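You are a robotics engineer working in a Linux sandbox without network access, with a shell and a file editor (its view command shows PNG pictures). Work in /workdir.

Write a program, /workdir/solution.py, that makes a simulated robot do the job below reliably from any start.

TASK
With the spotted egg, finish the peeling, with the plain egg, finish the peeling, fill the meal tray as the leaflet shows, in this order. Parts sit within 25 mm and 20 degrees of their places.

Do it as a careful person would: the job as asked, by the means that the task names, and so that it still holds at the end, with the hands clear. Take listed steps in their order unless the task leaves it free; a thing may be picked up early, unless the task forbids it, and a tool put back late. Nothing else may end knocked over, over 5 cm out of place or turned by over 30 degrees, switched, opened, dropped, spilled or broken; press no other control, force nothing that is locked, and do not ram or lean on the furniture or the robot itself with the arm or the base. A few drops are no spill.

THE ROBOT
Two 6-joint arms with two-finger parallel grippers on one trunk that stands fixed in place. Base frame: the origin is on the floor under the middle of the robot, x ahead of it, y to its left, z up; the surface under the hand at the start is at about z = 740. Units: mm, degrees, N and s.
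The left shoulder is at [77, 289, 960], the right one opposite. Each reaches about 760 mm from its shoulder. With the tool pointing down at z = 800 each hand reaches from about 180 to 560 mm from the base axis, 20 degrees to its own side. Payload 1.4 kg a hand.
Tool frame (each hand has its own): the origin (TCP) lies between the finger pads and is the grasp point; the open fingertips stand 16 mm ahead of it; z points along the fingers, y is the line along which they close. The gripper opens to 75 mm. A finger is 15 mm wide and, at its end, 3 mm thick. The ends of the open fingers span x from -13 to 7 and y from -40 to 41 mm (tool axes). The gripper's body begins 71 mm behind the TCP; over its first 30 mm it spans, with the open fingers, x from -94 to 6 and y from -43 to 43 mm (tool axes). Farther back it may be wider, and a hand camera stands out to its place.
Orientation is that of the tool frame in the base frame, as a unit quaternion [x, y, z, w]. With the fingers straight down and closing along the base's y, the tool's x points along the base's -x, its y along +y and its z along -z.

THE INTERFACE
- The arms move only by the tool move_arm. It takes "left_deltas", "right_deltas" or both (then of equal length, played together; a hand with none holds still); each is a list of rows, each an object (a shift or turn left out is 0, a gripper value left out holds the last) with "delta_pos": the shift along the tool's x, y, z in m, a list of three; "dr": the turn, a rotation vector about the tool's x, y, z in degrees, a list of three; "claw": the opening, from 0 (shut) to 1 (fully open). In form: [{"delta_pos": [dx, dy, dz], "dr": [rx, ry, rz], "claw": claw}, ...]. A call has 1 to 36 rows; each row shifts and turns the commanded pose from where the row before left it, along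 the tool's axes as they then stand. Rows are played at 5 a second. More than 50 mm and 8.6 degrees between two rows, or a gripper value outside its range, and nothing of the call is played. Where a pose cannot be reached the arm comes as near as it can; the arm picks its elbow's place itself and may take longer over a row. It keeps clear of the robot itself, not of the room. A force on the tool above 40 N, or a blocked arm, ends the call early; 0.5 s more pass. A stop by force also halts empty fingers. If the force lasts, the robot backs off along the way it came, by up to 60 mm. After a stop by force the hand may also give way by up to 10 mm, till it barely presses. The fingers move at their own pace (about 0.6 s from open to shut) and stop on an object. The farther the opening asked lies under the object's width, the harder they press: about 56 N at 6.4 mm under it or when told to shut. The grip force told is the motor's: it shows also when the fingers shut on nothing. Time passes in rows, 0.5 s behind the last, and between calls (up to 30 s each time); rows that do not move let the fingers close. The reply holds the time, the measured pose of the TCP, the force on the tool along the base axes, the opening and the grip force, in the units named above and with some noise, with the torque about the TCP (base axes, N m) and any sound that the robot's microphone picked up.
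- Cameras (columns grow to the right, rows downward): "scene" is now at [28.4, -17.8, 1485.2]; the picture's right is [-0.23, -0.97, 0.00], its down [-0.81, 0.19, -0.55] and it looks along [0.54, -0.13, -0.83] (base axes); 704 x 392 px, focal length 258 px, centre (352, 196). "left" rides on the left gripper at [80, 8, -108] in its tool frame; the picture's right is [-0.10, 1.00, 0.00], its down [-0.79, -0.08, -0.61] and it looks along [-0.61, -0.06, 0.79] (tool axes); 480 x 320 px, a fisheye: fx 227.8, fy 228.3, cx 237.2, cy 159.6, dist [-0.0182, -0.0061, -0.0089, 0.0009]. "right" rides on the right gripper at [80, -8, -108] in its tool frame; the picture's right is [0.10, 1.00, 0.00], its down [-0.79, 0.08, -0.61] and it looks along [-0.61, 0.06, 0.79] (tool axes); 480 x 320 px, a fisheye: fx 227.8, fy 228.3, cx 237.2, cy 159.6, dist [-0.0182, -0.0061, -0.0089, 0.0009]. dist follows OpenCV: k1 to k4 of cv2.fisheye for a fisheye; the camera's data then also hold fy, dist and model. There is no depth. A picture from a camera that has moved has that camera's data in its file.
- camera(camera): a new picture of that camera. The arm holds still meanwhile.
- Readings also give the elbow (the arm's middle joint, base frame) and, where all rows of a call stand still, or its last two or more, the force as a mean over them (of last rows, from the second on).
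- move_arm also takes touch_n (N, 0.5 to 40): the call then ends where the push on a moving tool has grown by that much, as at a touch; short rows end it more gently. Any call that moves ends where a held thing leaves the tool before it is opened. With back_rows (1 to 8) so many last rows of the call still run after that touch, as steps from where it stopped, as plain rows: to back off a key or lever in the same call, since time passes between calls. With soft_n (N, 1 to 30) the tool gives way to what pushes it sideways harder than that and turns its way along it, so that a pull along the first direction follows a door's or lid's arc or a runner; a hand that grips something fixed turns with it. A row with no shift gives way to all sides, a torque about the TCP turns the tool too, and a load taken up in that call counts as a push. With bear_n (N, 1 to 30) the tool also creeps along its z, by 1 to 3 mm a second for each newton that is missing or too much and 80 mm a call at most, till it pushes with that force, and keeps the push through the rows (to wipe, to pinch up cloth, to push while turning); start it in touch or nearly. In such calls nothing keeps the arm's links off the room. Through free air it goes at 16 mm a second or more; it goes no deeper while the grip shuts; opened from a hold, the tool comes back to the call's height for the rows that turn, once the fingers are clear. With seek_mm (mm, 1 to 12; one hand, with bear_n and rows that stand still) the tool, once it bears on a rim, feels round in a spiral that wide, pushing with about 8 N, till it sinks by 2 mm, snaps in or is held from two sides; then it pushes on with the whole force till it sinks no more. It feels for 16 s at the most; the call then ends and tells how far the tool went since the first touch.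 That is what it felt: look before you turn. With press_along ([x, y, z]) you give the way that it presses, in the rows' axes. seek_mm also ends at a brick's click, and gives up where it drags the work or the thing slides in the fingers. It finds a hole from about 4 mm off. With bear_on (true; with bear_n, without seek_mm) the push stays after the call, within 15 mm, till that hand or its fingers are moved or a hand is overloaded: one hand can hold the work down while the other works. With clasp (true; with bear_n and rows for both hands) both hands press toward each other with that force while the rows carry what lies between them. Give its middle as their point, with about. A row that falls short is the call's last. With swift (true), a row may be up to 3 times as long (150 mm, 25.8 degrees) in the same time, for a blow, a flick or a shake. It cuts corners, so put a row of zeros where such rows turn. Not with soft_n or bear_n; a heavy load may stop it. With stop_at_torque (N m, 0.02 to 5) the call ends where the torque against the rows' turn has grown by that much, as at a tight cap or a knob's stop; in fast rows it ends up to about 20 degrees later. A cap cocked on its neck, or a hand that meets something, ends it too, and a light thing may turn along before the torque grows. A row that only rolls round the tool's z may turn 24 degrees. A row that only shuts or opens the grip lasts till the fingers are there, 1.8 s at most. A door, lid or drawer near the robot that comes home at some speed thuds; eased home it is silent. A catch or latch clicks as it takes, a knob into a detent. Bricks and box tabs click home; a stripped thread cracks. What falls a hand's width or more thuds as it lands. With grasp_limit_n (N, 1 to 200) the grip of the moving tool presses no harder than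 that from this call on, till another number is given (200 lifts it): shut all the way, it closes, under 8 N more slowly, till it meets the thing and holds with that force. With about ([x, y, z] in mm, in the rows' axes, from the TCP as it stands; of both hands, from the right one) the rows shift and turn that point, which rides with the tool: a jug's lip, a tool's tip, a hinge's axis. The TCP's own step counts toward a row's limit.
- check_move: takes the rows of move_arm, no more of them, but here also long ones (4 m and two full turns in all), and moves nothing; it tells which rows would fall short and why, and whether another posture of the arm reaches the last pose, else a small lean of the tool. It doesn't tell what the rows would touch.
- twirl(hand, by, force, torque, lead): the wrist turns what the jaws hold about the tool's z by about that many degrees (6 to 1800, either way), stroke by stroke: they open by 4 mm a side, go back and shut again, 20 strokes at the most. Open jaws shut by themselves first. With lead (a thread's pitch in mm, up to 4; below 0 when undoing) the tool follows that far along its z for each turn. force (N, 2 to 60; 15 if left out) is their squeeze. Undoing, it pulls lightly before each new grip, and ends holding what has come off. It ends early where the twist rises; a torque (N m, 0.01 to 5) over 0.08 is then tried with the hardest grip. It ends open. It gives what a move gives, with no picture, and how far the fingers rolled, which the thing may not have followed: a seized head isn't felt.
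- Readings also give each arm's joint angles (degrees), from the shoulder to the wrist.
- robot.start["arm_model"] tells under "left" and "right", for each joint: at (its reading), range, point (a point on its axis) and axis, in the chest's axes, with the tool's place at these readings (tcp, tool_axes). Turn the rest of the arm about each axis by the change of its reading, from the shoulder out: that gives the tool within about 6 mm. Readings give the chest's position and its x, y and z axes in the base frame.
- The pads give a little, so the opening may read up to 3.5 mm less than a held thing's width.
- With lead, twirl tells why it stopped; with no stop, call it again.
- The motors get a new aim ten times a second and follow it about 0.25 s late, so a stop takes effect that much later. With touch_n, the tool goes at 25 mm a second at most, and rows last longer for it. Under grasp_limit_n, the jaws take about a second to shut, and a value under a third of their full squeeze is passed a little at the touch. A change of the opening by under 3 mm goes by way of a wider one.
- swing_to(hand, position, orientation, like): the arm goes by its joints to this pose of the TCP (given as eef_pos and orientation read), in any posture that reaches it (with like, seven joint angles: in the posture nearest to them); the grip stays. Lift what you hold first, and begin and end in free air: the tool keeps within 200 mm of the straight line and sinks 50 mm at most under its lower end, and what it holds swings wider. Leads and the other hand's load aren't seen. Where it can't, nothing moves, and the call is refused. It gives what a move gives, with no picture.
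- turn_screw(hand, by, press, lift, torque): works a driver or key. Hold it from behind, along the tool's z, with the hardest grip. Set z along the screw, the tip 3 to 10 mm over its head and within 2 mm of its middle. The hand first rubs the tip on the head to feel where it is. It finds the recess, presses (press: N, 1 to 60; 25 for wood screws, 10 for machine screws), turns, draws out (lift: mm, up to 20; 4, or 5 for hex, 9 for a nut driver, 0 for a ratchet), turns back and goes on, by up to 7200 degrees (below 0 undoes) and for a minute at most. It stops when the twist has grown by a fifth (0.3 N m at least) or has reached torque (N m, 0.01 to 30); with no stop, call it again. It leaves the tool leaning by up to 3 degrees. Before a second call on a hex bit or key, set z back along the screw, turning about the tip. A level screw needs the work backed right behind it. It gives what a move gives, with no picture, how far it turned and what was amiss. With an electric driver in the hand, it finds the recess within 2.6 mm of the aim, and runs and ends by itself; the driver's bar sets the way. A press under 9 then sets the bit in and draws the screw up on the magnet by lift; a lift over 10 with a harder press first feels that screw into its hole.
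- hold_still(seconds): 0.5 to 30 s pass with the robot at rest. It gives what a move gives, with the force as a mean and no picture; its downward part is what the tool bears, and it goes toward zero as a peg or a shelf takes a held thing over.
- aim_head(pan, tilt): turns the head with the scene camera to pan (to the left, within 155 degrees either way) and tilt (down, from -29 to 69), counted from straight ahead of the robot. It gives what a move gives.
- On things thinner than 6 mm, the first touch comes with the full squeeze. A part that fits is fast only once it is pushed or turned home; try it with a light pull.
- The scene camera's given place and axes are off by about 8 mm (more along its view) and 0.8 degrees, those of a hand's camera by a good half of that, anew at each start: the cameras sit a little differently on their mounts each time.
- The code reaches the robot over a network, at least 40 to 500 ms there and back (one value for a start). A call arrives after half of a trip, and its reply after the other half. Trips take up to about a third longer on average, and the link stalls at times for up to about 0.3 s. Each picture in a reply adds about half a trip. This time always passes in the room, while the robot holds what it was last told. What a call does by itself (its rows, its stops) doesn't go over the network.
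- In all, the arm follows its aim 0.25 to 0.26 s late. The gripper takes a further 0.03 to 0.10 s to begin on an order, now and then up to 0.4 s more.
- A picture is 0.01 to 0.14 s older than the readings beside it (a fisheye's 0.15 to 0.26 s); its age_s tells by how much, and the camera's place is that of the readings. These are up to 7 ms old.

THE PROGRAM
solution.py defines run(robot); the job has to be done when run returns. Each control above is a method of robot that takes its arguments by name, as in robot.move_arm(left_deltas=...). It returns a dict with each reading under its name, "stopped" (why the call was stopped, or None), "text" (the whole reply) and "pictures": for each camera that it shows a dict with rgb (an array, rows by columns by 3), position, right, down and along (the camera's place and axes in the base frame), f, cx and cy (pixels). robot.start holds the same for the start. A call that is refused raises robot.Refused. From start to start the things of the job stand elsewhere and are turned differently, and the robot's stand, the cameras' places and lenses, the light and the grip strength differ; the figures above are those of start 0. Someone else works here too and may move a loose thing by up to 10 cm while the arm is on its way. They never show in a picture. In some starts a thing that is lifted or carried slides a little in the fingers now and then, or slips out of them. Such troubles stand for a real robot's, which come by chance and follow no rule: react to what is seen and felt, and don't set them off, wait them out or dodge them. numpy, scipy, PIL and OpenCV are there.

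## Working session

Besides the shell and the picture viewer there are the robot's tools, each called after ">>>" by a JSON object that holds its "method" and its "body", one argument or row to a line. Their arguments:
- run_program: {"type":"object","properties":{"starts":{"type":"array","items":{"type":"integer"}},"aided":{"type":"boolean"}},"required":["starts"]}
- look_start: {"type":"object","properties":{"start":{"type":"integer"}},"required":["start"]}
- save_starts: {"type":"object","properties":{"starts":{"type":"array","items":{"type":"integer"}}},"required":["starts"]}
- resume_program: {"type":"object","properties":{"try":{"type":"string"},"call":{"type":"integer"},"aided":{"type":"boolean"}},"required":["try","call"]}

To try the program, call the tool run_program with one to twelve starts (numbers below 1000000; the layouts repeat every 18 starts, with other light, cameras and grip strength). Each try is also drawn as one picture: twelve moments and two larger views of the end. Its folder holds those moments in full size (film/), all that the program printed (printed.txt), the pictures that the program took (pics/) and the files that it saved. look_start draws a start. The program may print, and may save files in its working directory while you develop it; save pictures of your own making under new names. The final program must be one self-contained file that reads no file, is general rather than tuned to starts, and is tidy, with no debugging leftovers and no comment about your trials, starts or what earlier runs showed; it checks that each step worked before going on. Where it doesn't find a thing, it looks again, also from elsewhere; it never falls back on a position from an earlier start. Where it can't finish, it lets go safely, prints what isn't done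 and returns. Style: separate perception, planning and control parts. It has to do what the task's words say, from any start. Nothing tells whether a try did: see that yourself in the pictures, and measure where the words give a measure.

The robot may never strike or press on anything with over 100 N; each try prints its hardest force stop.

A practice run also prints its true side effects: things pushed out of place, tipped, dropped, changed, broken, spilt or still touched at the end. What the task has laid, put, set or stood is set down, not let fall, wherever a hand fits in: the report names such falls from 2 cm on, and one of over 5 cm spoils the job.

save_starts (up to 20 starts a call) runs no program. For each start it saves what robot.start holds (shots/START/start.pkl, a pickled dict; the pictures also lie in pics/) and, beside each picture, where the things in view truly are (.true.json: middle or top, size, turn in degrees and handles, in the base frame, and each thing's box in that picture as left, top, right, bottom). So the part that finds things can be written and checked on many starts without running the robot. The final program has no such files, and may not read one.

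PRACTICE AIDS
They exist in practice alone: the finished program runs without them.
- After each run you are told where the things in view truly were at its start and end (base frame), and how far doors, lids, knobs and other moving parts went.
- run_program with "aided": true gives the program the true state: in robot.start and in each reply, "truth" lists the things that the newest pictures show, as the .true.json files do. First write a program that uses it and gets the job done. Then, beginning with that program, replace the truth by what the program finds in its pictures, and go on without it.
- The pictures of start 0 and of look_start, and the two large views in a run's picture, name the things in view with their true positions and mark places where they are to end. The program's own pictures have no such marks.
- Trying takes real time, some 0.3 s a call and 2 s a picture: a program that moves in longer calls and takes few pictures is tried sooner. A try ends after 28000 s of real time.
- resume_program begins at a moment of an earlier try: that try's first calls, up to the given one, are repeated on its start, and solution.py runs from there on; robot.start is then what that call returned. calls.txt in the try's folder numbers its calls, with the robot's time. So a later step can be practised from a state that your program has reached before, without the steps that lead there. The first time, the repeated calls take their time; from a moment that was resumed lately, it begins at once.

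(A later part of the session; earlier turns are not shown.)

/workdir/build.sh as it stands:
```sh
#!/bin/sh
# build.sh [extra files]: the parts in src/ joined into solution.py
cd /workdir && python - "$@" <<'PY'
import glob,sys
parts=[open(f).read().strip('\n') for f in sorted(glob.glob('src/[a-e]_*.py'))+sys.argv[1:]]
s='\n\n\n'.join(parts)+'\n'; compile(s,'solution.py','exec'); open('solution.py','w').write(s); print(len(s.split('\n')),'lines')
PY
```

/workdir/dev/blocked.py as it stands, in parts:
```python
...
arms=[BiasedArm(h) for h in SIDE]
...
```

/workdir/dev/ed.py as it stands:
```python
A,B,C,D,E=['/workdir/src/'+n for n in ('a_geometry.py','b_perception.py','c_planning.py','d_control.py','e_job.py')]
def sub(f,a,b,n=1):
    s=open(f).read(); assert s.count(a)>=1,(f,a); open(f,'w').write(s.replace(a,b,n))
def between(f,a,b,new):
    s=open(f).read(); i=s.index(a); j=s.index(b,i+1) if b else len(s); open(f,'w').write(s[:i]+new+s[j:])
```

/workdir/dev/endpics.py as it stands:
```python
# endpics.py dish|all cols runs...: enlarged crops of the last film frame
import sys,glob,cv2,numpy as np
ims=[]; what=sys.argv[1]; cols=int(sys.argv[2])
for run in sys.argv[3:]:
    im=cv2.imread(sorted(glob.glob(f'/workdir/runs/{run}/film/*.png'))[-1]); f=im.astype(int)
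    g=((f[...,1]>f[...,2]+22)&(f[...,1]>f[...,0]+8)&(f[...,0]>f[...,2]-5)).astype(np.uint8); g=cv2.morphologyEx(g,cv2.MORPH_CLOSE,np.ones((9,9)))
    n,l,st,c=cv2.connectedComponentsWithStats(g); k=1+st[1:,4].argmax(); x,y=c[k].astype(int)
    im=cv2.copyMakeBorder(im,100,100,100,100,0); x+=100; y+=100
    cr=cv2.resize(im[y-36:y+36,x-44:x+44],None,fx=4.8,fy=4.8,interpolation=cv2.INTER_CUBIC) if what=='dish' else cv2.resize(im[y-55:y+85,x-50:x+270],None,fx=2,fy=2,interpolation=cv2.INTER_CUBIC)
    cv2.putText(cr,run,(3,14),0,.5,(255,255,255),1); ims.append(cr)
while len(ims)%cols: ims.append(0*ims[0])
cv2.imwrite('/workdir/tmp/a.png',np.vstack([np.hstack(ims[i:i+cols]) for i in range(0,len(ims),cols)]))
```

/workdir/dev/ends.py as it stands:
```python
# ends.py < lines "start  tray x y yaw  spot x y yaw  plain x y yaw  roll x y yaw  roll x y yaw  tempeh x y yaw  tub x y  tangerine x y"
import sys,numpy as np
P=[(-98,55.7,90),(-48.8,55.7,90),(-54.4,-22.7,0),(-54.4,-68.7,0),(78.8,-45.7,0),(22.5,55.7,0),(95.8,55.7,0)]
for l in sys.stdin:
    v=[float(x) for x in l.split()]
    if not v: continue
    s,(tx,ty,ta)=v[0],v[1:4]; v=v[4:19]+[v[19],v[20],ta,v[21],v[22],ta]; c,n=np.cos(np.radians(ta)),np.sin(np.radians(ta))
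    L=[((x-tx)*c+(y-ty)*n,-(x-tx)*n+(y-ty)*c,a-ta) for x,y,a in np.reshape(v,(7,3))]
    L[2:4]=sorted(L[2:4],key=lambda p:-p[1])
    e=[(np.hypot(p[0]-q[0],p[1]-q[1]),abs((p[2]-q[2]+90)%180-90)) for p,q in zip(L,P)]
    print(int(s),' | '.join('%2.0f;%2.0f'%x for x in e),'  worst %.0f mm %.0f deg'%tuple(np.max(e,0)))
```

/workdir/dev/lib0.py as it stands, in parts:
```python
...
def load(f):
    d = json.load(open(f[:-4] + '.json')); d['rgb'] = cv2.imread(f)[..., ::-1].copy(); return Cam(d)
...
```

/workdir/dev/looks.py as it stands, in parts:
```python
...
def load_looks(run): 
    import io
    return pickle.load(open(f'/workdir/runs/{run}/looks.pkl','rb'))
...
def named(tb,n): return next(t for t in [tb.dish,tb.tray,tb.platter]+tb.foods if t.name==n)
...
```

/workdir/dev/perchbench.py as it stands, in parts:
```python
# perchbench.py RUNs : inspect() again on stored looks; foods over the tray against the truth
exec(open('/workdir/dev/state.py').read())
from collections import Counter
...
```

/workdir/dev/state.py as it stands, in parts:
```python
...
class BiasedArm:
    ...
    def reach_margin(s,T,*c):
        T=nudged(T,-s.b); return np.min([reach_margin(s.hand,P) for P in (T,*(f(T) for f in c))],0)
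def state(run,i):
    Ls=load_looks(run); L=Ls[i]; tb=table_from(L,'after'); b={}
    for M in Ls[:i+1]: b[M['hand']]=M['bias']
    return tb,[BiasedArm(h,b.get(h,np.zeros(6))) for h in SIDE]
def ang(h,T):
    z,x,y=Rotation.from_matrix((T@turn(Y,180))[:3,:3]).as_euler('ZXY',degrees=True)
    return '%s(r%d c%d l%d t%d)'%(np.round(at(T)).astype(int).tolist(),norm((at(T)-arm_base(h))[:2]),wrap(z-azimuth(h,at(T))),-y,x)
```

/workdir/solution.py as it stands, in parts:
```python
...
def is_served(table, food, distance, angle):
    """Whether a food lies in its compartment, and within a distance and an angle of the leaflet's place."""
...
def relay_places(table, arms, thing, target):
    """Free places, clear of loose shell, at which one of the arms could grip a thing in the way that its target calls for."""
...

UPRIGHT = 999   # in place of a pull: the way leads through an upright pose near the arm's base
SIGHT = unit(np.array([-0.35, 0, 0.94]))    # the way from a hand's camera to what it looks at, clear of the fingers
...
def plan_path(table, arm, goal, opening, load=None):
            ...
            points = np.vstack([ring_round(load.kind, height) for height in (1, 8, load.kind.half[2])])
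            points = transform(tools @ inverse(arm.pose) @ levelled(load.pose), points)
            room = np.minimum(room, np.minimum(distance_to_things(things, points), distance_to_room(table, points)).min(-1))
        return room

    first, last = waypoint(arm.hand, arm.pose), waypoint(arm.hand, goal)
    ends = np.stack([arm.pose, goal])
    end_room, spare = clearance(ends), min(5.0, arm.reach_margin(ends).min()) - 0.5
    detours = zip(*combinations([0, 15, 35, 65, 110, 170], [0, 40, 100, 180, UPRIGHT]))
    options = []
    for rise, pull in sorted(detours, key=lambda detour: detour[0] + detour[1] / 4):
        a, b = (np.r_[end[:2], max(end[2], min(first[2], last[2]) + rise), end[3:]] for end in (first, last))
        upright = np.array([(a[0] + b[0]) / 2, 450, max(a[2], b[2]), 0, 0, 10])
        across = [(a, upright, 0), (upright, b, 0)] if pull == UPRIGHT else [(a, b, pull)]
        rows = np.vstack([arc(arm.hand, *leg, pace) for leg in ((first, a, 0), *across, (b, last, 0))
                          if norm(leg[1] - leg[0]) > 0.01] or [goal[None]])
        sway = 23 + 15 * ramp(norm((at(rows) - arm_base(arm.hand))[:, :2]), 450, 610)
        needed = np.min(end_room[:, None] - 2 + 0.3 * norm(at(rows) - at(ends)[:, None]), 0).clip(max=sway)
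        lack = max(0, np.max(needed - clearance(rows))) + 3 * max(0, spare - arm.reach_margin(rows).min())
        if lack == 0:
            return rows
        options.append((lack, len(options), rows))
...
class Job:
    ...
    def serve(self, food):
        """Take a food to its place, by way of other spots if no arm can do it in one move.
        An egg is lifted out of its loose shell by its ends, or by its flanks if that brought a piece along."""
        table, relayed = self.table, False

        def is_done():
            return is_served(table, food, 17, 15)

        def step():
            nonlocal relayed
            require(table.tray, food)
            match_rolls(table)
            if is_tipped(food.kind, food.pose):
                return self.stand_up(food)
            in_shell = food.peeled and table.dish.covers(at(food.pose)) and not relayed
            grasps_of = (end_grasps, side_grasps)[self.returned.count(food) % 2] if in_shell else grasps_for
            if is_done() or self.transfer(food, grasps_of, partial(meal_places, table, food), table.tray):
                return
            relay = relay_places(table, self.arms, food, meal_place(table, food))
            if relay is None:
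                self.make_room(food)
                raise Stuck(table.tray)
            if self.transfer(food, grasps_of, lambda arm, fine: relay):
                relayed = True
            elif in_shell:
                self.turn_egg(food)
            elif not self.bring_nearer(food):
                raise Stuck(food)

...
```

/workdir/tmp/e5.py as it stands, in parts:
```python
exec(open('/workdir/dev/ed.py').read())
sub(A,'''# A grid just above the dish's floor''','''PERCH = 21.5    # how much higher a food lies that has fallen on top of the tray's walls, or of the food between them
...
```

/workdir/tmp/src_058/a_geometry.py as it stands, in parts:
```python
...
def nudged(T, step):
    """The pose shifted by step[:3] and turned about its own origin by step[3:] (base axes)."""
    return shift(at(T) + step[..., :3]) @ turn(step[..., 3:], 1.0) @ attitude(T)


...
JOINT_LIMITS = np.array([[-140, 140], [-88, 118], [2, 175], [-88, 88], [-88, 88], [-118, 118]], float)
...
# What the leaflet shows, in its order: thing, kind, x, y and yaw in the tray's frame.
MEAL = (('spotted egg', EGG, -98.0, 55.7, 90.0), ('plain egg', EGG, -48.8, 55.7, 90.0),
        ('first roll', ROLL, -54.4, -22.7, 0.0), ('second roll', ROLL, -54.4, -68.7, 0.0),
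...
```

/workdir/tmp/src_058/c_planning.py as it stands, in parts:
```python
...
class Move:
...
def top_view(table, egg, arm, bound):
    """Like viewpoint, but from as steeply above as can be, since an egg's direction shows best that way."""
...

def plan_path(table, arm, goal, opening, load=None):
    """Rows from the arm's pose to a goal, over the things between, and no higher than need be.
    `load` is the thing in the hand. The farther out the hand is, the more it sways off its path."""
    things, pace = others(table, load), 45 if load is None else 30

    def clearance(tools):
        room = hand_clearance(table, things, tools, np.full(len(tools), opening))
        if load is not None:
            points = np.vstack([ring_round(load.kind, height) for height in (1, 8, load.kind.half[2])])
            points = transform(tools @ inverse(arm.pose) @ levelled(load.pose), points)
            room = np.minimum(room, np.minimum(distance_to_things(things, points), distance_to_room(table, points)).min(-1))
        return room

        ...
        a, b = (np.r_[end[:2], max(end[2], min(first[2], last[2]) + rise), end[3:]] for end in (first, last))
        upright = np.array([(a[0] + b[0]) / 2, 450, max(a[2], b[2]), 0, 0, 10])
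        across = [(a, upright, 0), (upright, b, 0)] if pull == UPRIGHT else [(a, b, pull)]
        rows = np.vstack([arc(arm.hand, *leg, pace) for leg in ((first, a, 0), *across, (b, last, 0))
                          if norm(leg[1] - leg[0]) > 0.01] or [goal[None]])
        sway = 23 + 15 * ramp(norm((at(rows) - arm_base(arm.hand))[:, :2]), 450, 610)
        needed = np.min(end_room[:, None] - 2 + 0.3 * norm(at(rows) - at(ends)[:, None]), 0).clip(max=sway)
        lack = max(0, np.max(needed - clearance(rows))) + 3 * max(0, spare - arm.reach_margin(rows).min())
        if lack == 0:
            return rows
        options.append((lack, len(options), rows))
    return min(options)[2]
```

```bash
cd /workdir && grep -l "out of reach" runs/0[45]*/printed.txt; grep -h "out of reach" runs/0[45]*/trace.txt | grep ">>" | cut -c1-200; python - <<'EOF'
import pickle,glob
s=pickle.load(open(sorted(glob.glob('/workdir/shots/*/start.pkl'))[0],'rb'))
m=s['arm_model']['right']
print([(j['range']) for j in m['joints']] if 'joints' in m else m)
EOF
grep -E "^(334|335|341|342) " runs/058_start2/moves.txt | cut -c1-250
```

```text
runs/041_start29/printed.txt
runs/044_start0/printed.txt
runs/048_start200/printed.txt
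runs/048_start218/printed.txt
runs/058_start2/printed.txt
424 t695    >> ["left hand out of reach, approached as far as the arm can: row 1 (row 1: the arm can't take that pose from this posture; short by 0.0 mm and 6.0 degrees)"]
496 t839    >> ["right hand out of reach, approached as far as the arm can: row 17 (row 17: the arm would meet the robot's body; short by 2.0 mm and 5.0 degrees)"]
500 t845    >> ["right hand out of reach, approached as far as the arm can: row 7 (row 7: the arm would meet the robot's body; short by 29.0 mm and 6.0 degrees)"]
 13 t26    >> ['left hand out of reach, approached as far as the arm can: row 6 (row 6: the arm is stretched; short by 6.0 mm and 0.0 degrees)']
 10 t24    >> ['left hand out of reach, approached as far as the arm can: row 4 (row 4: the arm is stretched; short by 7.0 mm and 0.0 degrees)']
335 t607    >> ['right hand out of reach, approached as far as the arm can: row 20 (row 20: joint 4 at its end (1 is at the shoulder); short by 2.0 mm and 7.0 degrees)']
342 t623    >> ['right hand out of reach, approached as far as the arm can: row 17 (row 17: joint 4 at its end (1 is at the shoulder); short by 7.0 mm and 7.0 degrees)']
{'at': [-39.89, 4.6, 0.0, 96.95, 78.12, 90.77, -39.85], 'range': [[-148.0, 173.0], [-88.0, 118.0], [0.0, 0.0], [2.0, 175.0], [-88.0, 88.0], [2.0, 178.0], [-118.0, 118.0]], 'point': [[60.0, -300.0, -40.9], [75.4, -312.8, 0.0], [75.4, -312.8, 0.0], [91.6, -326.4, 263.2], [285.0, -488.0, 272.9], [315.6, -513.6, 199.1], [285.1, -488.8, 163.6]], 'axis': [[0.0, 0.0, 1.0], [0.6413, 0.7673, 0.0], [0.0, 0.0, 0.0], [0.6413, 0.7673, 0.0], [0.6413, 0.7673, 0.0], [-0.7672, 0.6413, -0.0057], [-0.0042, -0.014, -0.9999]], 'slides': [False, False, False, False, False, False, False], 'tcp': [240.6, -490.6, 32.8], 'tool_axes':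 [[-1.0, 0.0008, 0.0042], [0.0007, 0.9999, -0.014], [-0.0042, -0.014, -0.9999]]}
335 41 r[415, -164, 829](r380 c11 l-19 t-1) cmd-read [ 179.1   38.2    2.    16.1   -7.4 -111. ] trim [0. 0. 0. 0. 0. 0.] open 74.8 F [-0.9, -0.8, -0.6] j [23.4, 62.8, 0.0, 49.9, 87.6, 93.8, -7.6]
342 41 r[427, -155, 852](r394 c-32 l-20 t5) cmd-read [128.6 103.9  -2.4 -11.9 -21.8 132.6] trim [0. 0. 0. 0. 0. 0.] open 74.8 F [-2.4, -0.7, -0.5] j [13.7, 60.2, 0.0, 49.6, 87.7, 76.5, 21.3]
```

```bash
cd /workdir && cat > tmp/d.py <<'EOF'
exec(open('/workdir/dev/state.py').read())
import inspect as I
src=open('/workdir/src/c_planning.py').read(); src=src[src.index('def plan_path('):]
exec(src.replace("        if lack == 0:","        print(rise,pull,'clear %.1f reach %.1f'%(np.max(needed - clearance(rows)),spare - arm.reach_margin(rows).min()),len(rows),np.argmax(needed - clearance(rows)),arm.reach_margin(rows).argmin())\n        if lack == 0:"))
Ls=load_looks('058_start2'); tb,arms=state('058_start2',52); arm=arms[1]; L=Ls[52]; arm.pose=nudged(L['reading'],L['bias']); arm.shunned=[arm.pose]
m=top_view(tb,named(tb,'plain egg'),arm,100); print(ang('right',arm.pose),ang('right',m.place),m.cost, JOINT_LIMITS.tolist())
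plan_path(tb,arm,m.place,75)
EOF
python tmp/d.py
```

```text
[573, -80, 828](r558 c97 l-19 t-14) [583, -115, 854](r554 c-96 l-19 t14) 7.548085905756874 [[-140.0, 140.0], [-88.0, 118.0], [2.0, 175.0], [-88.0, 88.0], [-88.0, 88.0], [-118.0, 118.0]]
0 0 clear -2.0 reach 158.4 40 0 19
0 40 clear -1.9 reach 118.8 40 4 19
15 0 clear -5.9 reach 159.5 41 15 20
0 100 clear -0.3 reach 59.5 40 4 19
15 40 clear -6.2 reach 119.9 41 40 20
35 0 clear -5.8 reach 161.7 43 1 21
15 100 clear -6.2 reach 60.7 41 40 20
0 180 clear 0.3 reach 6.5 40 3 20
35 40 clear -5.8 reach 122.3 43 1 21
15 180 clear -6.2 reach 7.9 41 40 20
35 100 clear -5.8 reach 63.4 43 1 21
65 0 clear -5.8 reach 167.4 45 1 22
65 40 clear -5.8 reach 128.3 45 1 22
35 180 clear -5.8 reach 10.8 43 1 21
65 100 clear -5.8 reach 70.0 45 1 22
65 180 clear -5.8 reach 17.7 45 1 22
110 0 clear -5.8 reach 178.2 47 1 23
110 40 clear -5.8 reach 139.8 47 1 23
110 100 clear -5.8 reach 82.6 47 1 23
110 180 clear -5.8 reach 35.0 47 1 23
170 0 clear -5.8 reach 196.8 51 1 25
170 40 clear -5.8 reach 159.5 51 1 25
170 100 clear -5.8 reach 104.1 51 1 25
170 180 clear -5.8 reach 40.9 51 1 25
0 999 clear -1.9 reach 17.5 42 2 32
15 999 clear -6.2 reach 17.5 43 42 33
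35 999 clear -5.8 reach 21.2 45 1 10
65 999 clear -5.8 reach 29.6 47 1 11
110 999 clear -5.8 reach 44.9 49 1 12
170 999 clear -5.8 reach 70.2 53 1 15
```

```bash
cd /workdir && cat > tmp/e.py <<'EOF'
exec(open('/workdir/dev/ed.py').read())
sub(C,"UPRIGHT = 999   # in place of a pull: the way","UPRIGHT = 1000  # added to a pull: the way")
sub(C,"[0, 40, 100, 180, UPRIGHT]","[0, 40, 100, 180, UPRIGHT, UPRIGHT + 45]")
sub(C,"across = [(a, upright, 0), (upright, b, 0)] if pull == UPRIGHT else [(a, b, pull)]","across = [(a, upright, pull - UPRIGHT), (upright, b, pull - UPRIGHT)] if pull >= UPRIGHT else [(a, b, pull)]")
sub(E,'''        An egg is lifted out of its loose shell by its ends, or by its flanks if that brought a piece along."""
        table, relayed = self.table, False

        def is_done():
            return is_served(table, food, 17, 15)
''','''        An egg is lifted out of its loose shell by its ends, or by its flanks if that brought a piece along.
        What has fallen into its place is set down anew, if the fingers find room for that."""
        table, relayed = self.table, False

        def is_done():
            return is_served(table, food, 17, 15) and not food.fallen
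''')
sub(E,'''                return
            relay = relay_places(''','''                return
            if is_served(table, food, 17, 15):
                food.fallen = False
                return
            relay = relay_places(''')
EOF
python tmp/e.py; python tmp/d.py | tail -3; awk 'length>130{print FILENAME": "FNR}' src/*.py; ./build.sh; python -m pyflakes solution.py 2>/dev/null; cp -r src tmp/src_059; cp solution.py tmp/solution_059.py
```

```text
170 180 clear -5.8 reach 40.9 51 1 25
0 1000 clear -1.9 reach 17.5 42 2 32
0 1045 clear -0.5 reach -12.3 42 2 32
2776 lines
```

>>> {"method": "run_program", "body": {
  "starts": [254,255,256,257,258,259,260,261,262,263,264,265]
}}

```text
start 254: the simulator could not run this start; take another

start 255: the program ran to its end; ended at 741 s after 428 calls; force stops 0; side effects: none; picture: runs/059_start255/film.png
truly, at the start (base frame, mm): spotted egg middle [540.0, 320.0, 765.0], turned -16.0 degrees; plain egg middle [535.0, 238.0, 765.0], turned 9.0 degrees; steel meal tray middle [446.0, -9.0, 753.0], turned -171.0 degrees; rice cake roll middle [674.0, -292.0, 762.0], turned -92.0 degrees; rice cake roll middle [574.0, -303.0, 762.0], turned -102.0 degrees; fried tempeh middle [366.0, -244.0, 749.0], turned 131.0 degrees; chilli sauce tub middle [499.0, -360.0, 758.0], turned -86.0 degrees; tangerine middle [461.0, -266.0, 767.0], turned -92.0 degrees; green peeling dish middle [540.0, 280.0, 755.0], turned -90.0 degrees; serving platter middle [569.0, -289.0, 747.0], turned -92.0 degrees
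truly, at the end (base frame, mm): spotted egg middle [561.0, -50.0, 766.0], turned -81.0 degrees; plain egg middle [497.0, -58.0, 765.0], turned -80.0 degrees; steel meal tray middle [446.0, -10.0, 753.0], turned -171.0 degrees; rice cake roll middle [483.0, 63.0, 762.0], turned 5.0 degrees; rice cake roll middle [496.0, 24.0, 762.0], turned -171.0 degrees; fried tempeh middle [358.0, 25.0, 753.0], turned -170.0 degrees; chilli sauce tub middle [432.0, -69.0, 758.0], turned 0.0 degrees; tangerine middle [356.0, -83.0, 767.0], turned -127.0 degrees; green peeling dish middle [539.0, 280.0, 755.0], turned -90.0 degrees; serving platter middle [569.0, -289.0, 747.0], turned -92.0 degrees
Both eggs are peeled and the tray is filled.

start 256: the program ran to its end; ended at 718 s after 452 calls; force stops 0; side effects: none; picture: runs/059_start256/film.png
truly, at the start (base frame, mm): spotted egg middle [540.0, 320.0, 765.0], turned -16.0 degrees; plain egg middle [535.0, 238.0, 765.0], turned 9.0 degrees; steel meal tray middle [570.0, -22.0, 753.0], turned 7.0 degrees; rice cake roll middle [670.0, -275.0, 762.0], turned -90.0 degrees; rice cake roll middle [344.0, -167.0, 758.0], turned 56.0 degrees; fried tempeh middle [530.0, -235.0, 753.0], turned -85.0 degrees; chilli sauce tub middle [585.0, -407.0, 754.0], turned 100.0 degrees; tangerine middle [457.0, -255.0, 767.0], turned -90.0 degrees; green peeling dish middle [540.0, 280.0, 755.0], turned -90.0 degrees; serving platter middle [565.0, -275.0, 747.0], turned -90.0 degrees
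truly, at the end (base frame, mm): spotted egg middle [469.0, 19.0, 765.0], turned 102.0 degrees; plain egg middle [522.0, 29.0, 765.0], turned 102.0 degrees; steel meal tray middle [570.0, -22.0, 753.0], turned 7.0 degrees; rice cake roll middle [523.0, -95.0, 762.0], turned 8.0 degrees; rice cake roll middle [517.0, -47.0, 762.0], turned 5.0 degrees; fried tempeh middle [648.0, -59.0, 753.0], turned -172.0 degrees; chilli sauce tub middle [585.0, 43.0, 758.0], turned -162.0 degrees; tangerine middle [661.0, 48.0, 767.0], turned -83.0 degrees; green peeling dish middle [541.0, 280.0, 755.0], turned -90.0 degrees; serving platter middle [565.0, -275.0, 747.0], turned -90.0 degrees
Both eggs are peeled and the tray is filled.

start 257: the simulator could not run this start; take another

start 258: the simulator could not run this start; take another

start 259: the simulator could not run this start; take another

start 260: the simulator could not run this start; take another

start 261: the program ran to its end; ended at 683 s after 488 calls; force stops 0; side effects: none; picture: runs/059_start261/film.png
truly, at the start (base frame, mm): spotted egg middle [540.0, 320.0, 765.0], turned -16.0 degrees; plain egg middle [535.0, 238.0, 765.0], turned 9.0 degrees; steel meal tray middle [406.0, 12.0, 753.0], turned 179.0 degrees; rice cake roll middle [557.0, -357.0, 758.0], turned -174.0 degrees; rice cake roll middle [678.0, -281.0, 762.0], turned 38.0 degrees; fried tempeh middle [362.0, -246.0, 749.0], turned 88.0 degrees; chilli sauce tub middle [674.0, -45.0, 754.0], turned 69.0 degrees; tangerine middle [468.0, -225.0, 767.0], turned -85.0 degrees; green peeling dish middle [540.0, 280.0, 755.0], turned -90.0 degrees; serving platter middle [578.0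, -235.0, 747.0], turned -85.0 degrees
truly, at the end (base frame, mm): spotted egg middle [502.0, -46.0, 765.0], turned -90.0 degrees; plain egg middle [449.0, -44.0, 765.0], turned -89.0 degrees; steel meal tray middle [406.0, 12.0, 753.0], turned 179.0 degrees; rice cake roll middle [462.0, 32.0, 762.0], turned 179.0 degrees; rice cake roll middle [462.0, 81.0, 762.0], turned 1.0 degrees; fried tempeh middle [325.0, 59.0, 753.0], turned -1.0 degrees; chilli sauce tub middle [384.0, -40.0, 758.0], turned 39.0 degrees; tangerine middle [303.0, -44.0, 767.0], turned -72.0 degrees; green peeling dish middle [540.0, 279.0, 755.0], turned -90.0 degrees
Both eggs are peeled and the tray is filled.

start 262: the simulator could not run this start; take another

start 263: the simulator could not run this start; take another

start 264: the simulator could not run this start; take another

start 265: the simulator could not run this start; take another
```

```bash
cd /workdir; df -h /workdir /tmp | cat; du -sh runs tmp; free -m | head -2; ls -d runs/059*; ls runs/059_start255; ps aux --sort=-%cpu | head -4 | cut -c1-150
python dev/ends.py <<EOF
255 446 -10 -171 561 -50 -81 497 -58 -80 483 63 5 496 24 -171 358 25 -170 432 -69 356 -83
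256 570 -22 7 469 19 102 522 29 102 523 -95 8 517 -47 5 648 -59 -172 585 43 661 48
261 406 12 179 502 -46 -90 449 -44 -89 462 32 179 462 81 1 325 59 -1 384 -40 303 -44
EOF
```

```text
Filesystem      Size  Used Avail Use% Mounted on
/dev/vda        252G  3.8G   78G   5% /
/dev/vda        252G  3.8G   78G   5% /
2.2G	runs
37M	tmp
               total        used        free      shared  buff/cache   available
Mem:            3984         352        3180          13         688        3632
runs/059_start254
runs/059_start255
runs/059_start256
runs/059_start257
runs/059_start258
runs/059_start259
runs/059_start260
runs/059_start261
runs/059_start262
runs/059_start263
runs/059_start264
runs/059_start265
calls.txt
film
film.png
pics
printed.txt
solution.py
USER       PID %CPU %MEM    VSZ   RSS TTY      STAT START   TIME COMMAND
root         1  1.0  0.3  66648 14048 ?        S<Ll 12:19   0:32 /process_api --firecracker-init --addr 0.0.0.0:2024 --max-ws-buffer-size 32768 --bloc
root       434  0.6  0.0      0     0 ?        I    12:19   0:19 [kdamond.0]
255  9; 0 |  6; 1 |  3; 0 |  7; 4 |  4; 1 |  1; 0 |  5; 0   worst 9 mm 4 deg
256  4; 5 |  7; 5 |  5; 2 |  2; 1 |  6; 1 |  7; 0 |  4; 0   worst 7 mm 5 deg
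261  1; 1 |  5; 2 |  2; 0 |  1; 2 |  3; 0 |  4; 0 |  7; 0   worst 7 mm 2 deg
```

```bash
cd /workdir && ls -la runs/059_start254 runs/059_start262 | head -20; python dev/endpics.py dish 3 059_start255 059_start256 059_start261
```

```text
runs/059_start254:
total 188
drwxr-xr-x   4 agent agent   4096 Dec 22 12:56 .
drwxr-xr-x 225 agent agent  12288 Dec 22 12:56 ..
drwxr-xr-x   2 agent agent  24576 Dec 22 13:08 .link
drwxr-xr-x   2 agent agent   4096 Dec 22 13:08 pics
-rw-r--r--   1 agent agent    272 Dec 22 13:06 printed.txt
-rw-r--r--   1 agent agent 137656 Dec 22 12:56 solution.py

runs/059_start262:
total 196
drwxr-xr-x   4 agent agent   4096 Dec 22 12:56 .
drwxr-xr-x 225 agent agent  12288 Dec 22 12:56 ..
drwxr-xr-x   2 agent agent  36864 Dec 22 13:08 .link
drwxr-xr-x   2 agent agent   4096 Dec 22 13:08 pics
-rw-r--r--   1 agent agent      0 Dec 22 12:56 printed.txt
-rw-r--r--   1 agent agent 137656 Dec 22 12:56 solution.py
```

View /workdir/tmp/a.png

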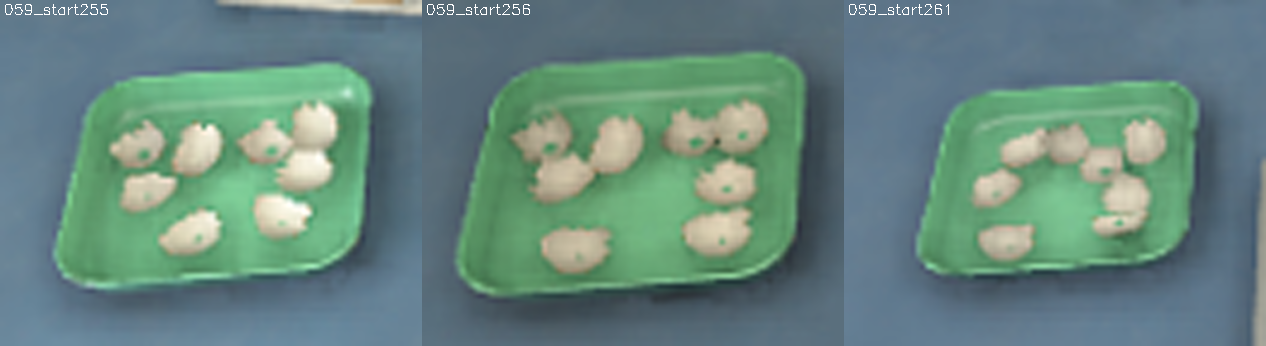

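```bash
cd /workdir && for s in 254 257 258 259 260 262 263 264 265; do echo "$s: $(ls runs/059_start$s/pics | grep -c png) pics; last $(ls -l --time-style=+%T runs/059_start$s/pics | awk '{print $6}' | sort | tail -1); $(cut -c1-110 runs/059_start$s/printed.txt | tr '\n' '|')"; done; ls runs/059_start255/pics | grep -c png; ls -l --time-style=+%T runs/059_start{255,256,261}/printed.txt; dmesg 2>/dev/null | tail -5
```

```text
254: 70 pics; last 00:00:00; Setback: the right arm stopped: stopped in row 9 (right hand): the held thing left the tool; the commanded pos|Setback: the right arm stopped: stopped in row 2 (right hand): the held thing left the tool; the commanded pos|
257: 76 pics; last 00:00:00; Both eggs are peeled and the tray is filled.|
258: 69 pics; last 00:00:00; 
259: 80 pics; last 00:00:00; Both eggs are peeled and the tray is filled.|
260: 83 pics; last 00:00:00; 
262: 85 pics; last 00:00:00; 
263: 76 pics; last 00:00:00; 
264: 79 pics; last 00:00:00; 
265: 78 pics; last 00:00:00; 
71
-rw-r--r-- 1 agent agent 45 13:06:31 runs/059_start255/printed.txt
-rw-r--r-- 1 agent agent 45 13:06:24 runs/059_start256/printed.txt
-rw-r--r-- 1 agent agent 45 13:06:11 runs/059_start261/printed.txt
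```

>>> {"method": "run_program", "body": {
  "starts": [266,267,268,269,270,271]
}}

```text
start 266: the program ran to its end; ended at 807 s after 489 calls; force stops 0; side effects: none; picture: runs/060_start266/film.png
truly, at the start (base frame, mm): spotted egg middle [540.0, 220.0, 765.0], turned -16.0 degrees; plain egg middle [535.0, 138.0, 765.0], turned 9.0 degrees; steel meal tray middle [483.0, -99.0, 753.0], turned -84.0 degrees; rice cake roll middle [807.0, -375.0, 758.0], turned -160.0 degrees; rice cake roll middle [602.0, -375.0, 762.0], turned -90.0 degrees; fried tempeh middle [343.0, -325.0, 749.0], turned 175.0 degrees; chilli sauce tub middle [259.0, -341.0, 754.0], turned -94.0 degrees; tangerine middle [457.0, -355.0, 767.0], turned -90.0 degrees; green peeling dish middle [540.0, 180.0, 755.0], turned -90.0 degrees; serving platter middle [565.0, -375.0, 747.0], turned -90.0 degrees
truly, at the end (base frame, mm): spotted egg middle [532.0, -1.0, 765.0], turned 15.0 degrees; plain egg middle [533.0, -50.0, 765.0], turned -1.0 degrees; steel meal tray middle [483.0, -99.0, 753.0], turned -84.0 degrees; rice cake roll middle [411.0, -50.0, 762.0], turned -84.0 degrees; rice cake roll middle [458.0, -48.0, 762.0], turned -82.0 degrees; fried tempeh middle [447.0, -185.0, 753.0], turned -84.0 degrees; chilli sauce tub middle [542.0, -115.0, 758.0], turned -87.0 degrees; tangerine middle [547.0, -185.0, 767.0], turned 171.0 degrees; serving platter middle [565.0, -375.0, 747.0], turned -90.0 degrees
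Both eggs are peeled and the tray is filled.

start 267: the program ran to its end; ended at 867 s after 551 calls; force stops 0; side effects: none; picture: runs/060_start267/film.png
truly, at the start (base frame, mm): spotted egg middle [540.0, 320.0, 765.0], turned -16.0 degrees; plain egg middle [535.0, 238.0, 765.0], turned 9.0 degrees; steel meal tray middle [528.0, 5.0, 753.0], turned -87.0 degrees; rice cake roll middle [688.0, -301.0, 762.0], turned -82.0 degrees; rice cake roll middle [610.0, -277.0, 762.0], turned -89.0 degrees; fried tempeh middle [285.0, -150.0, 749.0], turned -179.0 degrees; chilli sauce tub middle [461.0, -345.0, 758.0], turned 83.0 degrees; tangerine middle [464.0, -259.0, 767.0], turned -89.0 degrees; green peeling dish middle [540.0, 280.0, 755.0], turned -90.0 degrees; serving platter middle [573.0, -278.0, 747.0], turned -89.0 degrees
truly, at the end (base frame, mm): spotted egg middle [579.0, 114.0, 765.0], turned 3.0 degrees; plain egg middle [593.0, 66.0, 765.0], turned -4.0 degrees; steel meal tray middle [528.0, 4.0, 753.0], turned -87.0 degrees; rice cake roll middle [458.0, 57.0, 762.0], turned 94.0 degrees; rice cake roll middle [502.0, 56.0, 762.0], turned -87.0 degrees; fried tempeh middle [486.0, -76.0, 753.0], turned 93.0 degrees; chilli sauce tub middle [584.0, -14.0, 758.0], turned 118.0 degrees; tangerine middle [586.0, -87.0, 767.0], turned -10.0 degrees; green peeling dish middle [534.0, 280.0, 755.0], turned -89.0 degrees
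Setback: the left arm stopped: stopped in row 2 (left hand): the held thing left the tool; the commanded pose is now the measured one
Setback: the tray is not where it was expected
Both eggs are peeled and the tray is filled.

start 268: the program ran to its end; ended at 846 s after 552 calls; force stops 0; side effects: none; picture: runs/060_start268/film.png
truly, at the start (base frame, mm): spotted egg middle [540.0, 220.0, 765.0], turned -16.0 degrees; plain egg middle [535.0, 138.0, 765.0], turned 9.0 degrees; steel meal tray middle [432.0, -98.0, 753.0], turned -155.0 degrees; rice cake roll middle [670.0, -375.0, 762.0], turned -90.0 degrees; rice cake roll middle [565.0, -328.0, 762.0], turned -50.0 degrees; fried tempeh middle [625.0, -506.0, 749.0], turned 179.0 degrees; chilli sauce tub middle [684.0, -177.0, 754.0], turned -87.0 degrees; tangerine middle [457.0, -355.0, 767.0], turned -90.0 degrees; green peeling dish middle [540.0, 180.0, 755.0], turned -90.0 degrees; serving platter middle [565.0, -375.0, 747.0], turned -90.0 degrees
truly, at the end (base frame, mm): spotted egg middle [552.0, -111.0, 765.0], turned -69.0 degrees; plain egg middle [500.0, -127.0, 765.0], turned -61.0 degrees; steel meal tray middle [432.0, -98.0, 753.0], turned -155.0 degrees; rice cake roll middle [456.0, -14.0, 762.0], turned 28.0 degrees; rice cake roll middle [473.0, -51.0, 762.0], turned 25.0 degrees; fried tempeh middle [342.0, -88.0, 753.0], turned -155.0 degrees; chilli sauce tub middle [436.0, -160.0, 758.0], turned -77.0 degrees; tangerine middle [367.0, -189.0, 767.0], turned -81.0 degrees; serving platter middle [565.0, -375.0, 747.0], turned -90.0 degrees
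Setback: the left arm stopped: stopped in row 3 (left hand): the held thing left the tool; the commanded pose is now the measured one
Setback: the plain egg has moved
Setback: the plain egg has moved
Both eggs are peeled and the tray is filled.

start 269: the program ran to its end; ended at 5052 s after 2551 calls; force stops 0; side effects: none; picture: runs/060_start269/film.png
truly, at the start (base frame, mm): spotted egg middle [540.0, 270.0, 765.0], turned -16.0 degrees; plain egg middle [535.0, 188.0, 765.0], turned 9.0 degrees; steel meal tray middle [538.0, -50.0, 753.0], turned -94.0 degrees; rice cake roll middle [514.0, -480.0, 758.0], turned -177.0 degrees; rice cake roll middle [708.0, -41.0, 758.0], turned 82.0 degrees; fried tempeh middle [567.0, -274.0, 753.0], turned -171.0 degrees; chilli sauce tub middle [300.0, -237.0, 754.0], turned -7.0 degrees; tangerine middle [457.0, -305.0, 767.0], turned -90.0 degrees; green peeling dish middle [540.0, 230.0, 755.0], turned -90.0 degrees; serving platter middle [565.0, -325.0, 747.0], turned -90.0 degrees
truly, at the end (base frame, mm): spotted egg middle [590.0, 37.0, 765.0], turned -7.0 degrees; steel meal tray middle [518.0, -48.0, 753.0], turned -96.0 degrees; rice cake roll middle [505.0, 5.0, 762.0], turned -96.0 degrees; rice cake roll middle [450.0, 10.0, 762.0], turned 85.0 degrees; fried tempeh middle [464.0, -123.0, 753.0], turned -94.0 degrees; chilli sauce tub middle [572.0, -81.0, 758.0], turned 111.0 degrees; tangerine middle [569.0, -155.0, 767.0], turned -34.0 degrees; serving platter middle [565.0, -325.0, 747.0], turned -90.0 degrees; green peeling dish middle [539.0, 231.0, 755.0], turned -91.0 degrees
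s expected
Setback: the plain egg is not where it was expected
Setback: the plain egg is not where it was expected
Setback: the plain egg is not where it was expected
Setback: the plain egg is not where it was expected
Setback: the plain egg is not where it was expected
Setback: the plain egg is not where it was expected
Setback: the plain egg is not where it was expected
Setback: the plain egg is not where it was expected
Setback: the plain egg is not where it was expected
Setback: the plain egg is not where it was expected
Setback: the plain egg is not where it was expected
Setback: the plain egg is not where it was expected
Setback: the plain egg is not where it was expected
Setback: the plain egg is not where it was expected
Setback: the plain egg is not where it was expected
Setback: the plain egg is not where it was expected
Setback: the plain egg is not where it was expected
Setback: the plain egg is not where it was expected
Setback: the plain egg is not where it was expected
Setback: the plain egg is not where it was expected
Setback: the plain egg is not where it was expected
Setback: the plain egg is not where it was expected
Setback: the plain egg is not where it was expected
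Setback: the plain egg is not where it was expected
Setback: the plain egg is not where it was expected
Setback: the plain egg is not where it was expected
Setback: the plain egg is not where it was expected
Setback: the plain egg is not where it was expected
Setback: the plain egg is not where it was expected
Setback: the plain egg is not where it was expected
Setback: the plain egg is not where it was expected
Setback: the plain egg is not where it was expected
Setback: the plain egg is not where it was expected
Setback: the plain egg is not where it was expected
Setback: the plain egg is not where it was expected
Setback: the plain egg is not where it was expected
Setback: the plain egg is not where it was expected
Setback: the plain egg is not where it was expected
Setback: the plain egg is not where it was expected
Setback: the plain egg is not where it was expected
Setback: the plain egg is not where it was expected
Setback: the plain egg is not where it was expected
Setback: the plain egg is not where it was expected
Setback: the plain egg is not where it was expected
Setback: the plain egg is not where it was expected
Setback: the plain egg is not where it was expected
Setback: the plain egg is not where it was expected
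Not done: the plain egg is not in its place.

start 270: the program ran to its end; ended at 805 s after 489 calls; force stops 0; side effects: none; picture: runs/060_start270/film.png
truly, at the start (base frame, mm): spotted egg middle [540.0, 220.0, 765.0], turned -16.0 degrees; plain egg middle [535.0, 138.0, 765.0], turned 9.0 degrees; steel meal tray middle [449.0, -105.0, 753.0], turned 2.0 degrees; rice cake roll middle [680.0, -426.0, 762.0], turned -93.0 degrees; rice cake roll middle [612.0, -422.0, 762.0], turned -93.0 degrees; fried tempeh middle [542.0, -378.0, 753.0], turned -88.0 degrees; chilli sauce tub middle [338.0, -320.0, 754.0], turned 16.0 degrees; tangerine middle [468.0, -394.0, 767.0], turned -93.0 degrees; green peeling dish middle [540.0, 180.0, 755.0], turned -90.0 degrees
truly, at the end (base frame, mm): spotted egg middle [346.0, -55.0, 765.0], turned 91.0 degrees; plain egg middle [402.0, -50.0, 766.0], turned 97.0 degrees; steel meal tray middle [449.0, -105.0, 753.0], turned 2.0 degrees; rice cake roll middle [398.0, -170.0, 762.0], turned -178.0 degrees; rice cake roll middle [398.0, -129.0, 762.0], turned 1.0 degrees; fried tempeh middle [529.0, -145.0, 753.0], turned 3.0 degrees; chilli sauce tub middle [469.0, -47.0, 758.0], turned -67.0 degrees; tangerine middle [542.0, -42.0, 767.0], turned -17.0 degrees; serving platter middle [595.0, -424.0, 747.0], turned -93.0 degrees
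Setback: the hand did not come to rest over the second roll
Both eggs are peeled and the tray is filled.

start 271: the program ran to its end; ended at 715 s after 445 calls; force stops 0; side effects: none; picture: runs/060_start271/film.png
truly, at the start (base frame, mm): spotted egg middle [540.0, 270.0, 765.0], turned -16.0 degrees; plain egg middle [535.0, 188.0, 765.0], turned 9.0 degrees; steel meal tray middle [435.0, -86.0, 753.0], turned -4.0 degrees; rice cake roll middle [569.0, -483.0, 758.0], turned 22.0 degrees; rice cake roll middle [672.0, -114.0, 758.0], turned 29.0 degrees; fried tempeh middle [586.0, -329.0, 753.0], turned -96.0 degrees; chilli sauce tub middle [525.0, -377.0, 758.0], turned -90.0 degrees; tangerine middle [457.0, -305.0, 767.0], turned -90.0 degrees; green peeling dish middle [540.0, 230.0, 755.0], turned -90.0 degrees; serving platter middle [565.0, -325.0, 747.0], turned -90.0 degrees
truly, at the end (base frame, mm): spotted egg middle [340.0, -18.0, 765.0], turned 81.0 degrees; plain egg middle [392.0, -30.0, 765.0], turned 83.0 degrees; steel meal tray middle [435.0, -86.0, 753.0], turned -4.0 degrees; rice cake roll middle [378.0, -104.0, 762.0], turned -7.0 degrees; rice cake roll middle [373.0, -150.0, 762.0], turned -4.0 degrees; fried tempeh middle [506.0, -136.0, 753.0], turned 176.0 degrees; chilli sauce tub middle [460.0, -32.0, 758.0], turned -4.0 degrees; tangerine middle [531.0, -36.0, 767.0], turned -35.0 degrees; serving platter middle [565.0, -325.0, 747.0], turned -90.0 degrees; green peeling dish middle [535.0, 231.0, 755.0], turned -89.0 degrees
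Both eggs are peeled and the tray is filled.
```

```bash
cd /workdir; uniq -c runs/060_start269/printed.txt | cut -c1-170; ls runs/060_start269/pics | grep -c png; ls runs/060_start269/film; cat dev/pics.py
```

```text
      1 Setback: the plain egg was not between the fingers
      1 Setback: no way to get at the plain egg
      1 Setback: the left arm stopped: stopped in row 13 (left hand): the held thing left the tool; the commanded pose is now the measured one
     59 Setback: the plain egg is not where it was expected
      1 Not done: the plain egg is not in its place.
703
00_0s.png
01_3654s.png
02_4066s.png
03_4286s.png
04_4490s.png
05_4567s.png
06_4635s.png
07_4767s.png
08_4846s.png
09_4920s.png
10_4985s.png
11_5052s.png
# pics.py RUN FROMCALL TOCALL cols scale [step]: the program's own pictures
import sys,glob,cv2,json,os,numpy as np
run,a,b,cols,sc=sys.argv[1],int(sys.argv[2]),int(sys.argv[3]),int(sys.argv[4]),float(sys.argv[5]); st=int(sys.argv[6]) if len(sys.argv)>6 else 1
fs=sorted([f for f in glob.glob(f'/workdir/runs/{run}/pics/*.png') if a<=int(os.path.basename(f).split('_')[0])<=b],key=lambda f:int(os.path.basename(f).split('_')[0]))[::st]
ims=[]
for f in fs:
    im=cv2.resize(cv2.imread(f),(int(480*sc),int(320*sc)),interpolation=cv2.INTER_AREA); j=json.load(open(f[:-3]+'json'))
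    cv2.putText(im,os.path.basename(f)[:-4]+' '+str(np.round(j['position']).astype(int).tolist()),(3,12),0,.4,(0,255,255),1); ims.append(im)
while len(ims)%cols: ims.append(0*ims[0])
cv2.imwrite('/workdir/tmp/a.png',np.vstack([np.hstack(ims[i:i+cols]) for i in range(0,len(ims),cols)])); print(len(fs))
```

View /workdir/runs/060_start269/film.png

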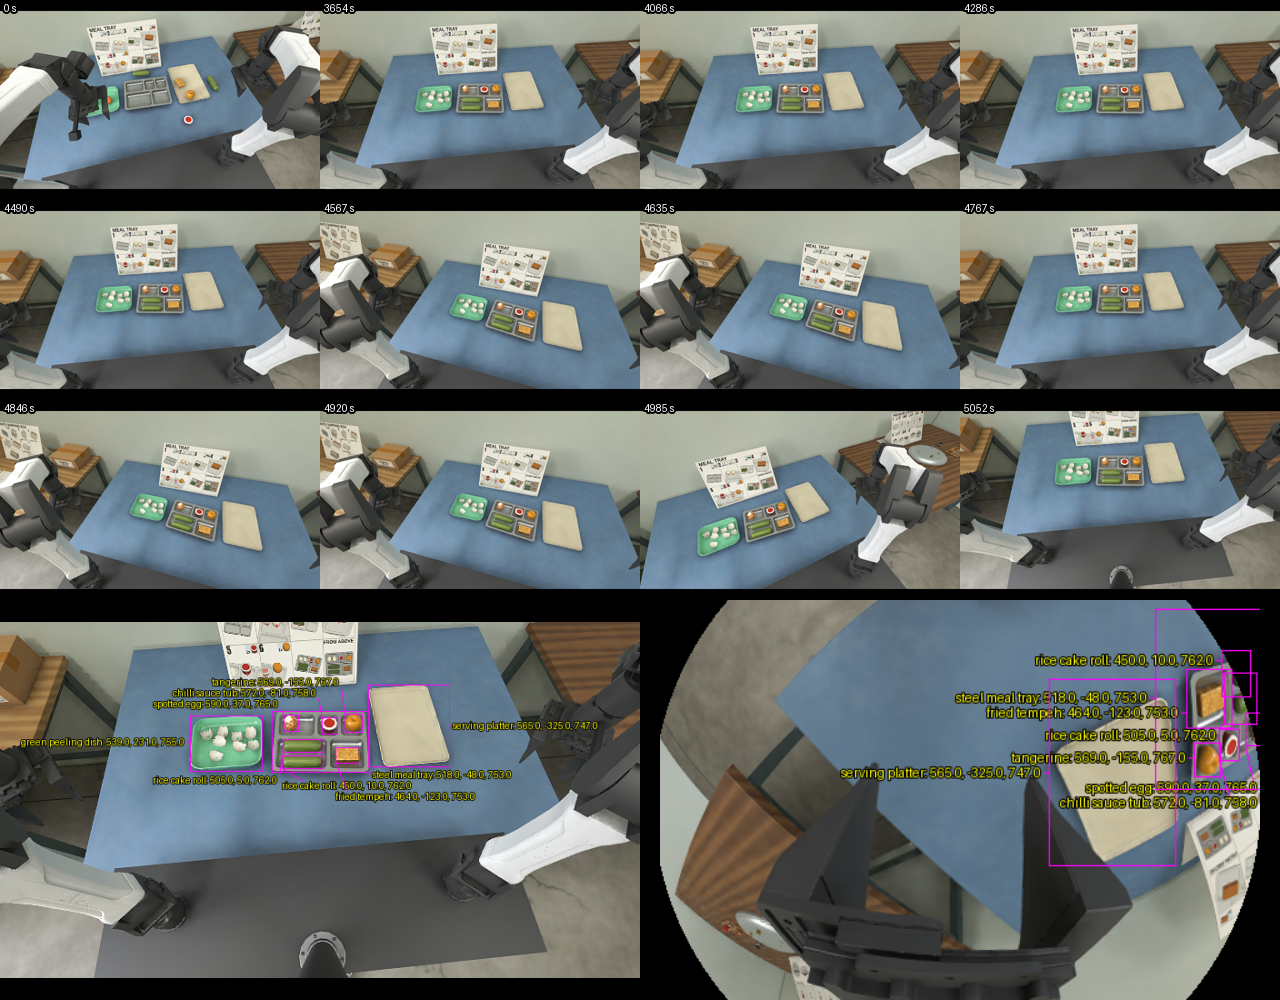

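```bash
cd /workdir && ls runs/060_start269/pics | grep png | sort -n | sed -n 25,75p | tr '\n' ' '
```

```text
175_left.png 179_left.png 187_left.png 191_left.png 195_left.png 203_left.png 217_left.png 230_left.png 234_left.png 243_left.png 246_left.png 250_left.png 276_left.png 280_left.png 284_left.png 287_left.png 291_left.png 294_left.png 307_left.png 310_left.png 319_left.png 323_left.png 329_left.png 334_left.png 344_left.png 352_left.png 355_left.png 360_left.png 364_left.png 380_left.png 384_right.png 389_left.png 394_left.png 403_left.png 407_left.png 411_left.png 419_left.png 422_left.png 428_left.png 443_left.png 449_left.png 453_scene.png 455_scene.png 457_scene.png 459_scene.png 462_left.png 466_right.png 470_left.png 474_right.png 478_right.png 482_left.png 
```

```bash
cd /workdir && python dev/pics.py 060_start269 403 470 4 0.8; sed -n 424,445p runs/060_start269/calls.txt | tr '\n' ';'
```

```text
15
424 666.6 s move_arm;425 667.5 s move_arm;426 667.7 s camera;427 671.4 s move_arm;428 672.3 s move_arm;429 672.5 s camera;430 680.8 s move_arm;431 687.4 s move_arm;432 688.2 s move_arm;433 688.4 s camera;434 689.7 s move_arm;435 691.0 s move_arm;436 692.1 s move_arm;437 695.0 s move_arm;438 695.9 s move_arm;439 696.1 s camera;440 701.2 s move_arm;441 702.5 s aim_head;442 702.7 s camera;443 704.6 s aim_head;444 704.8 s camera;445 706.9 s aim_head;
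```

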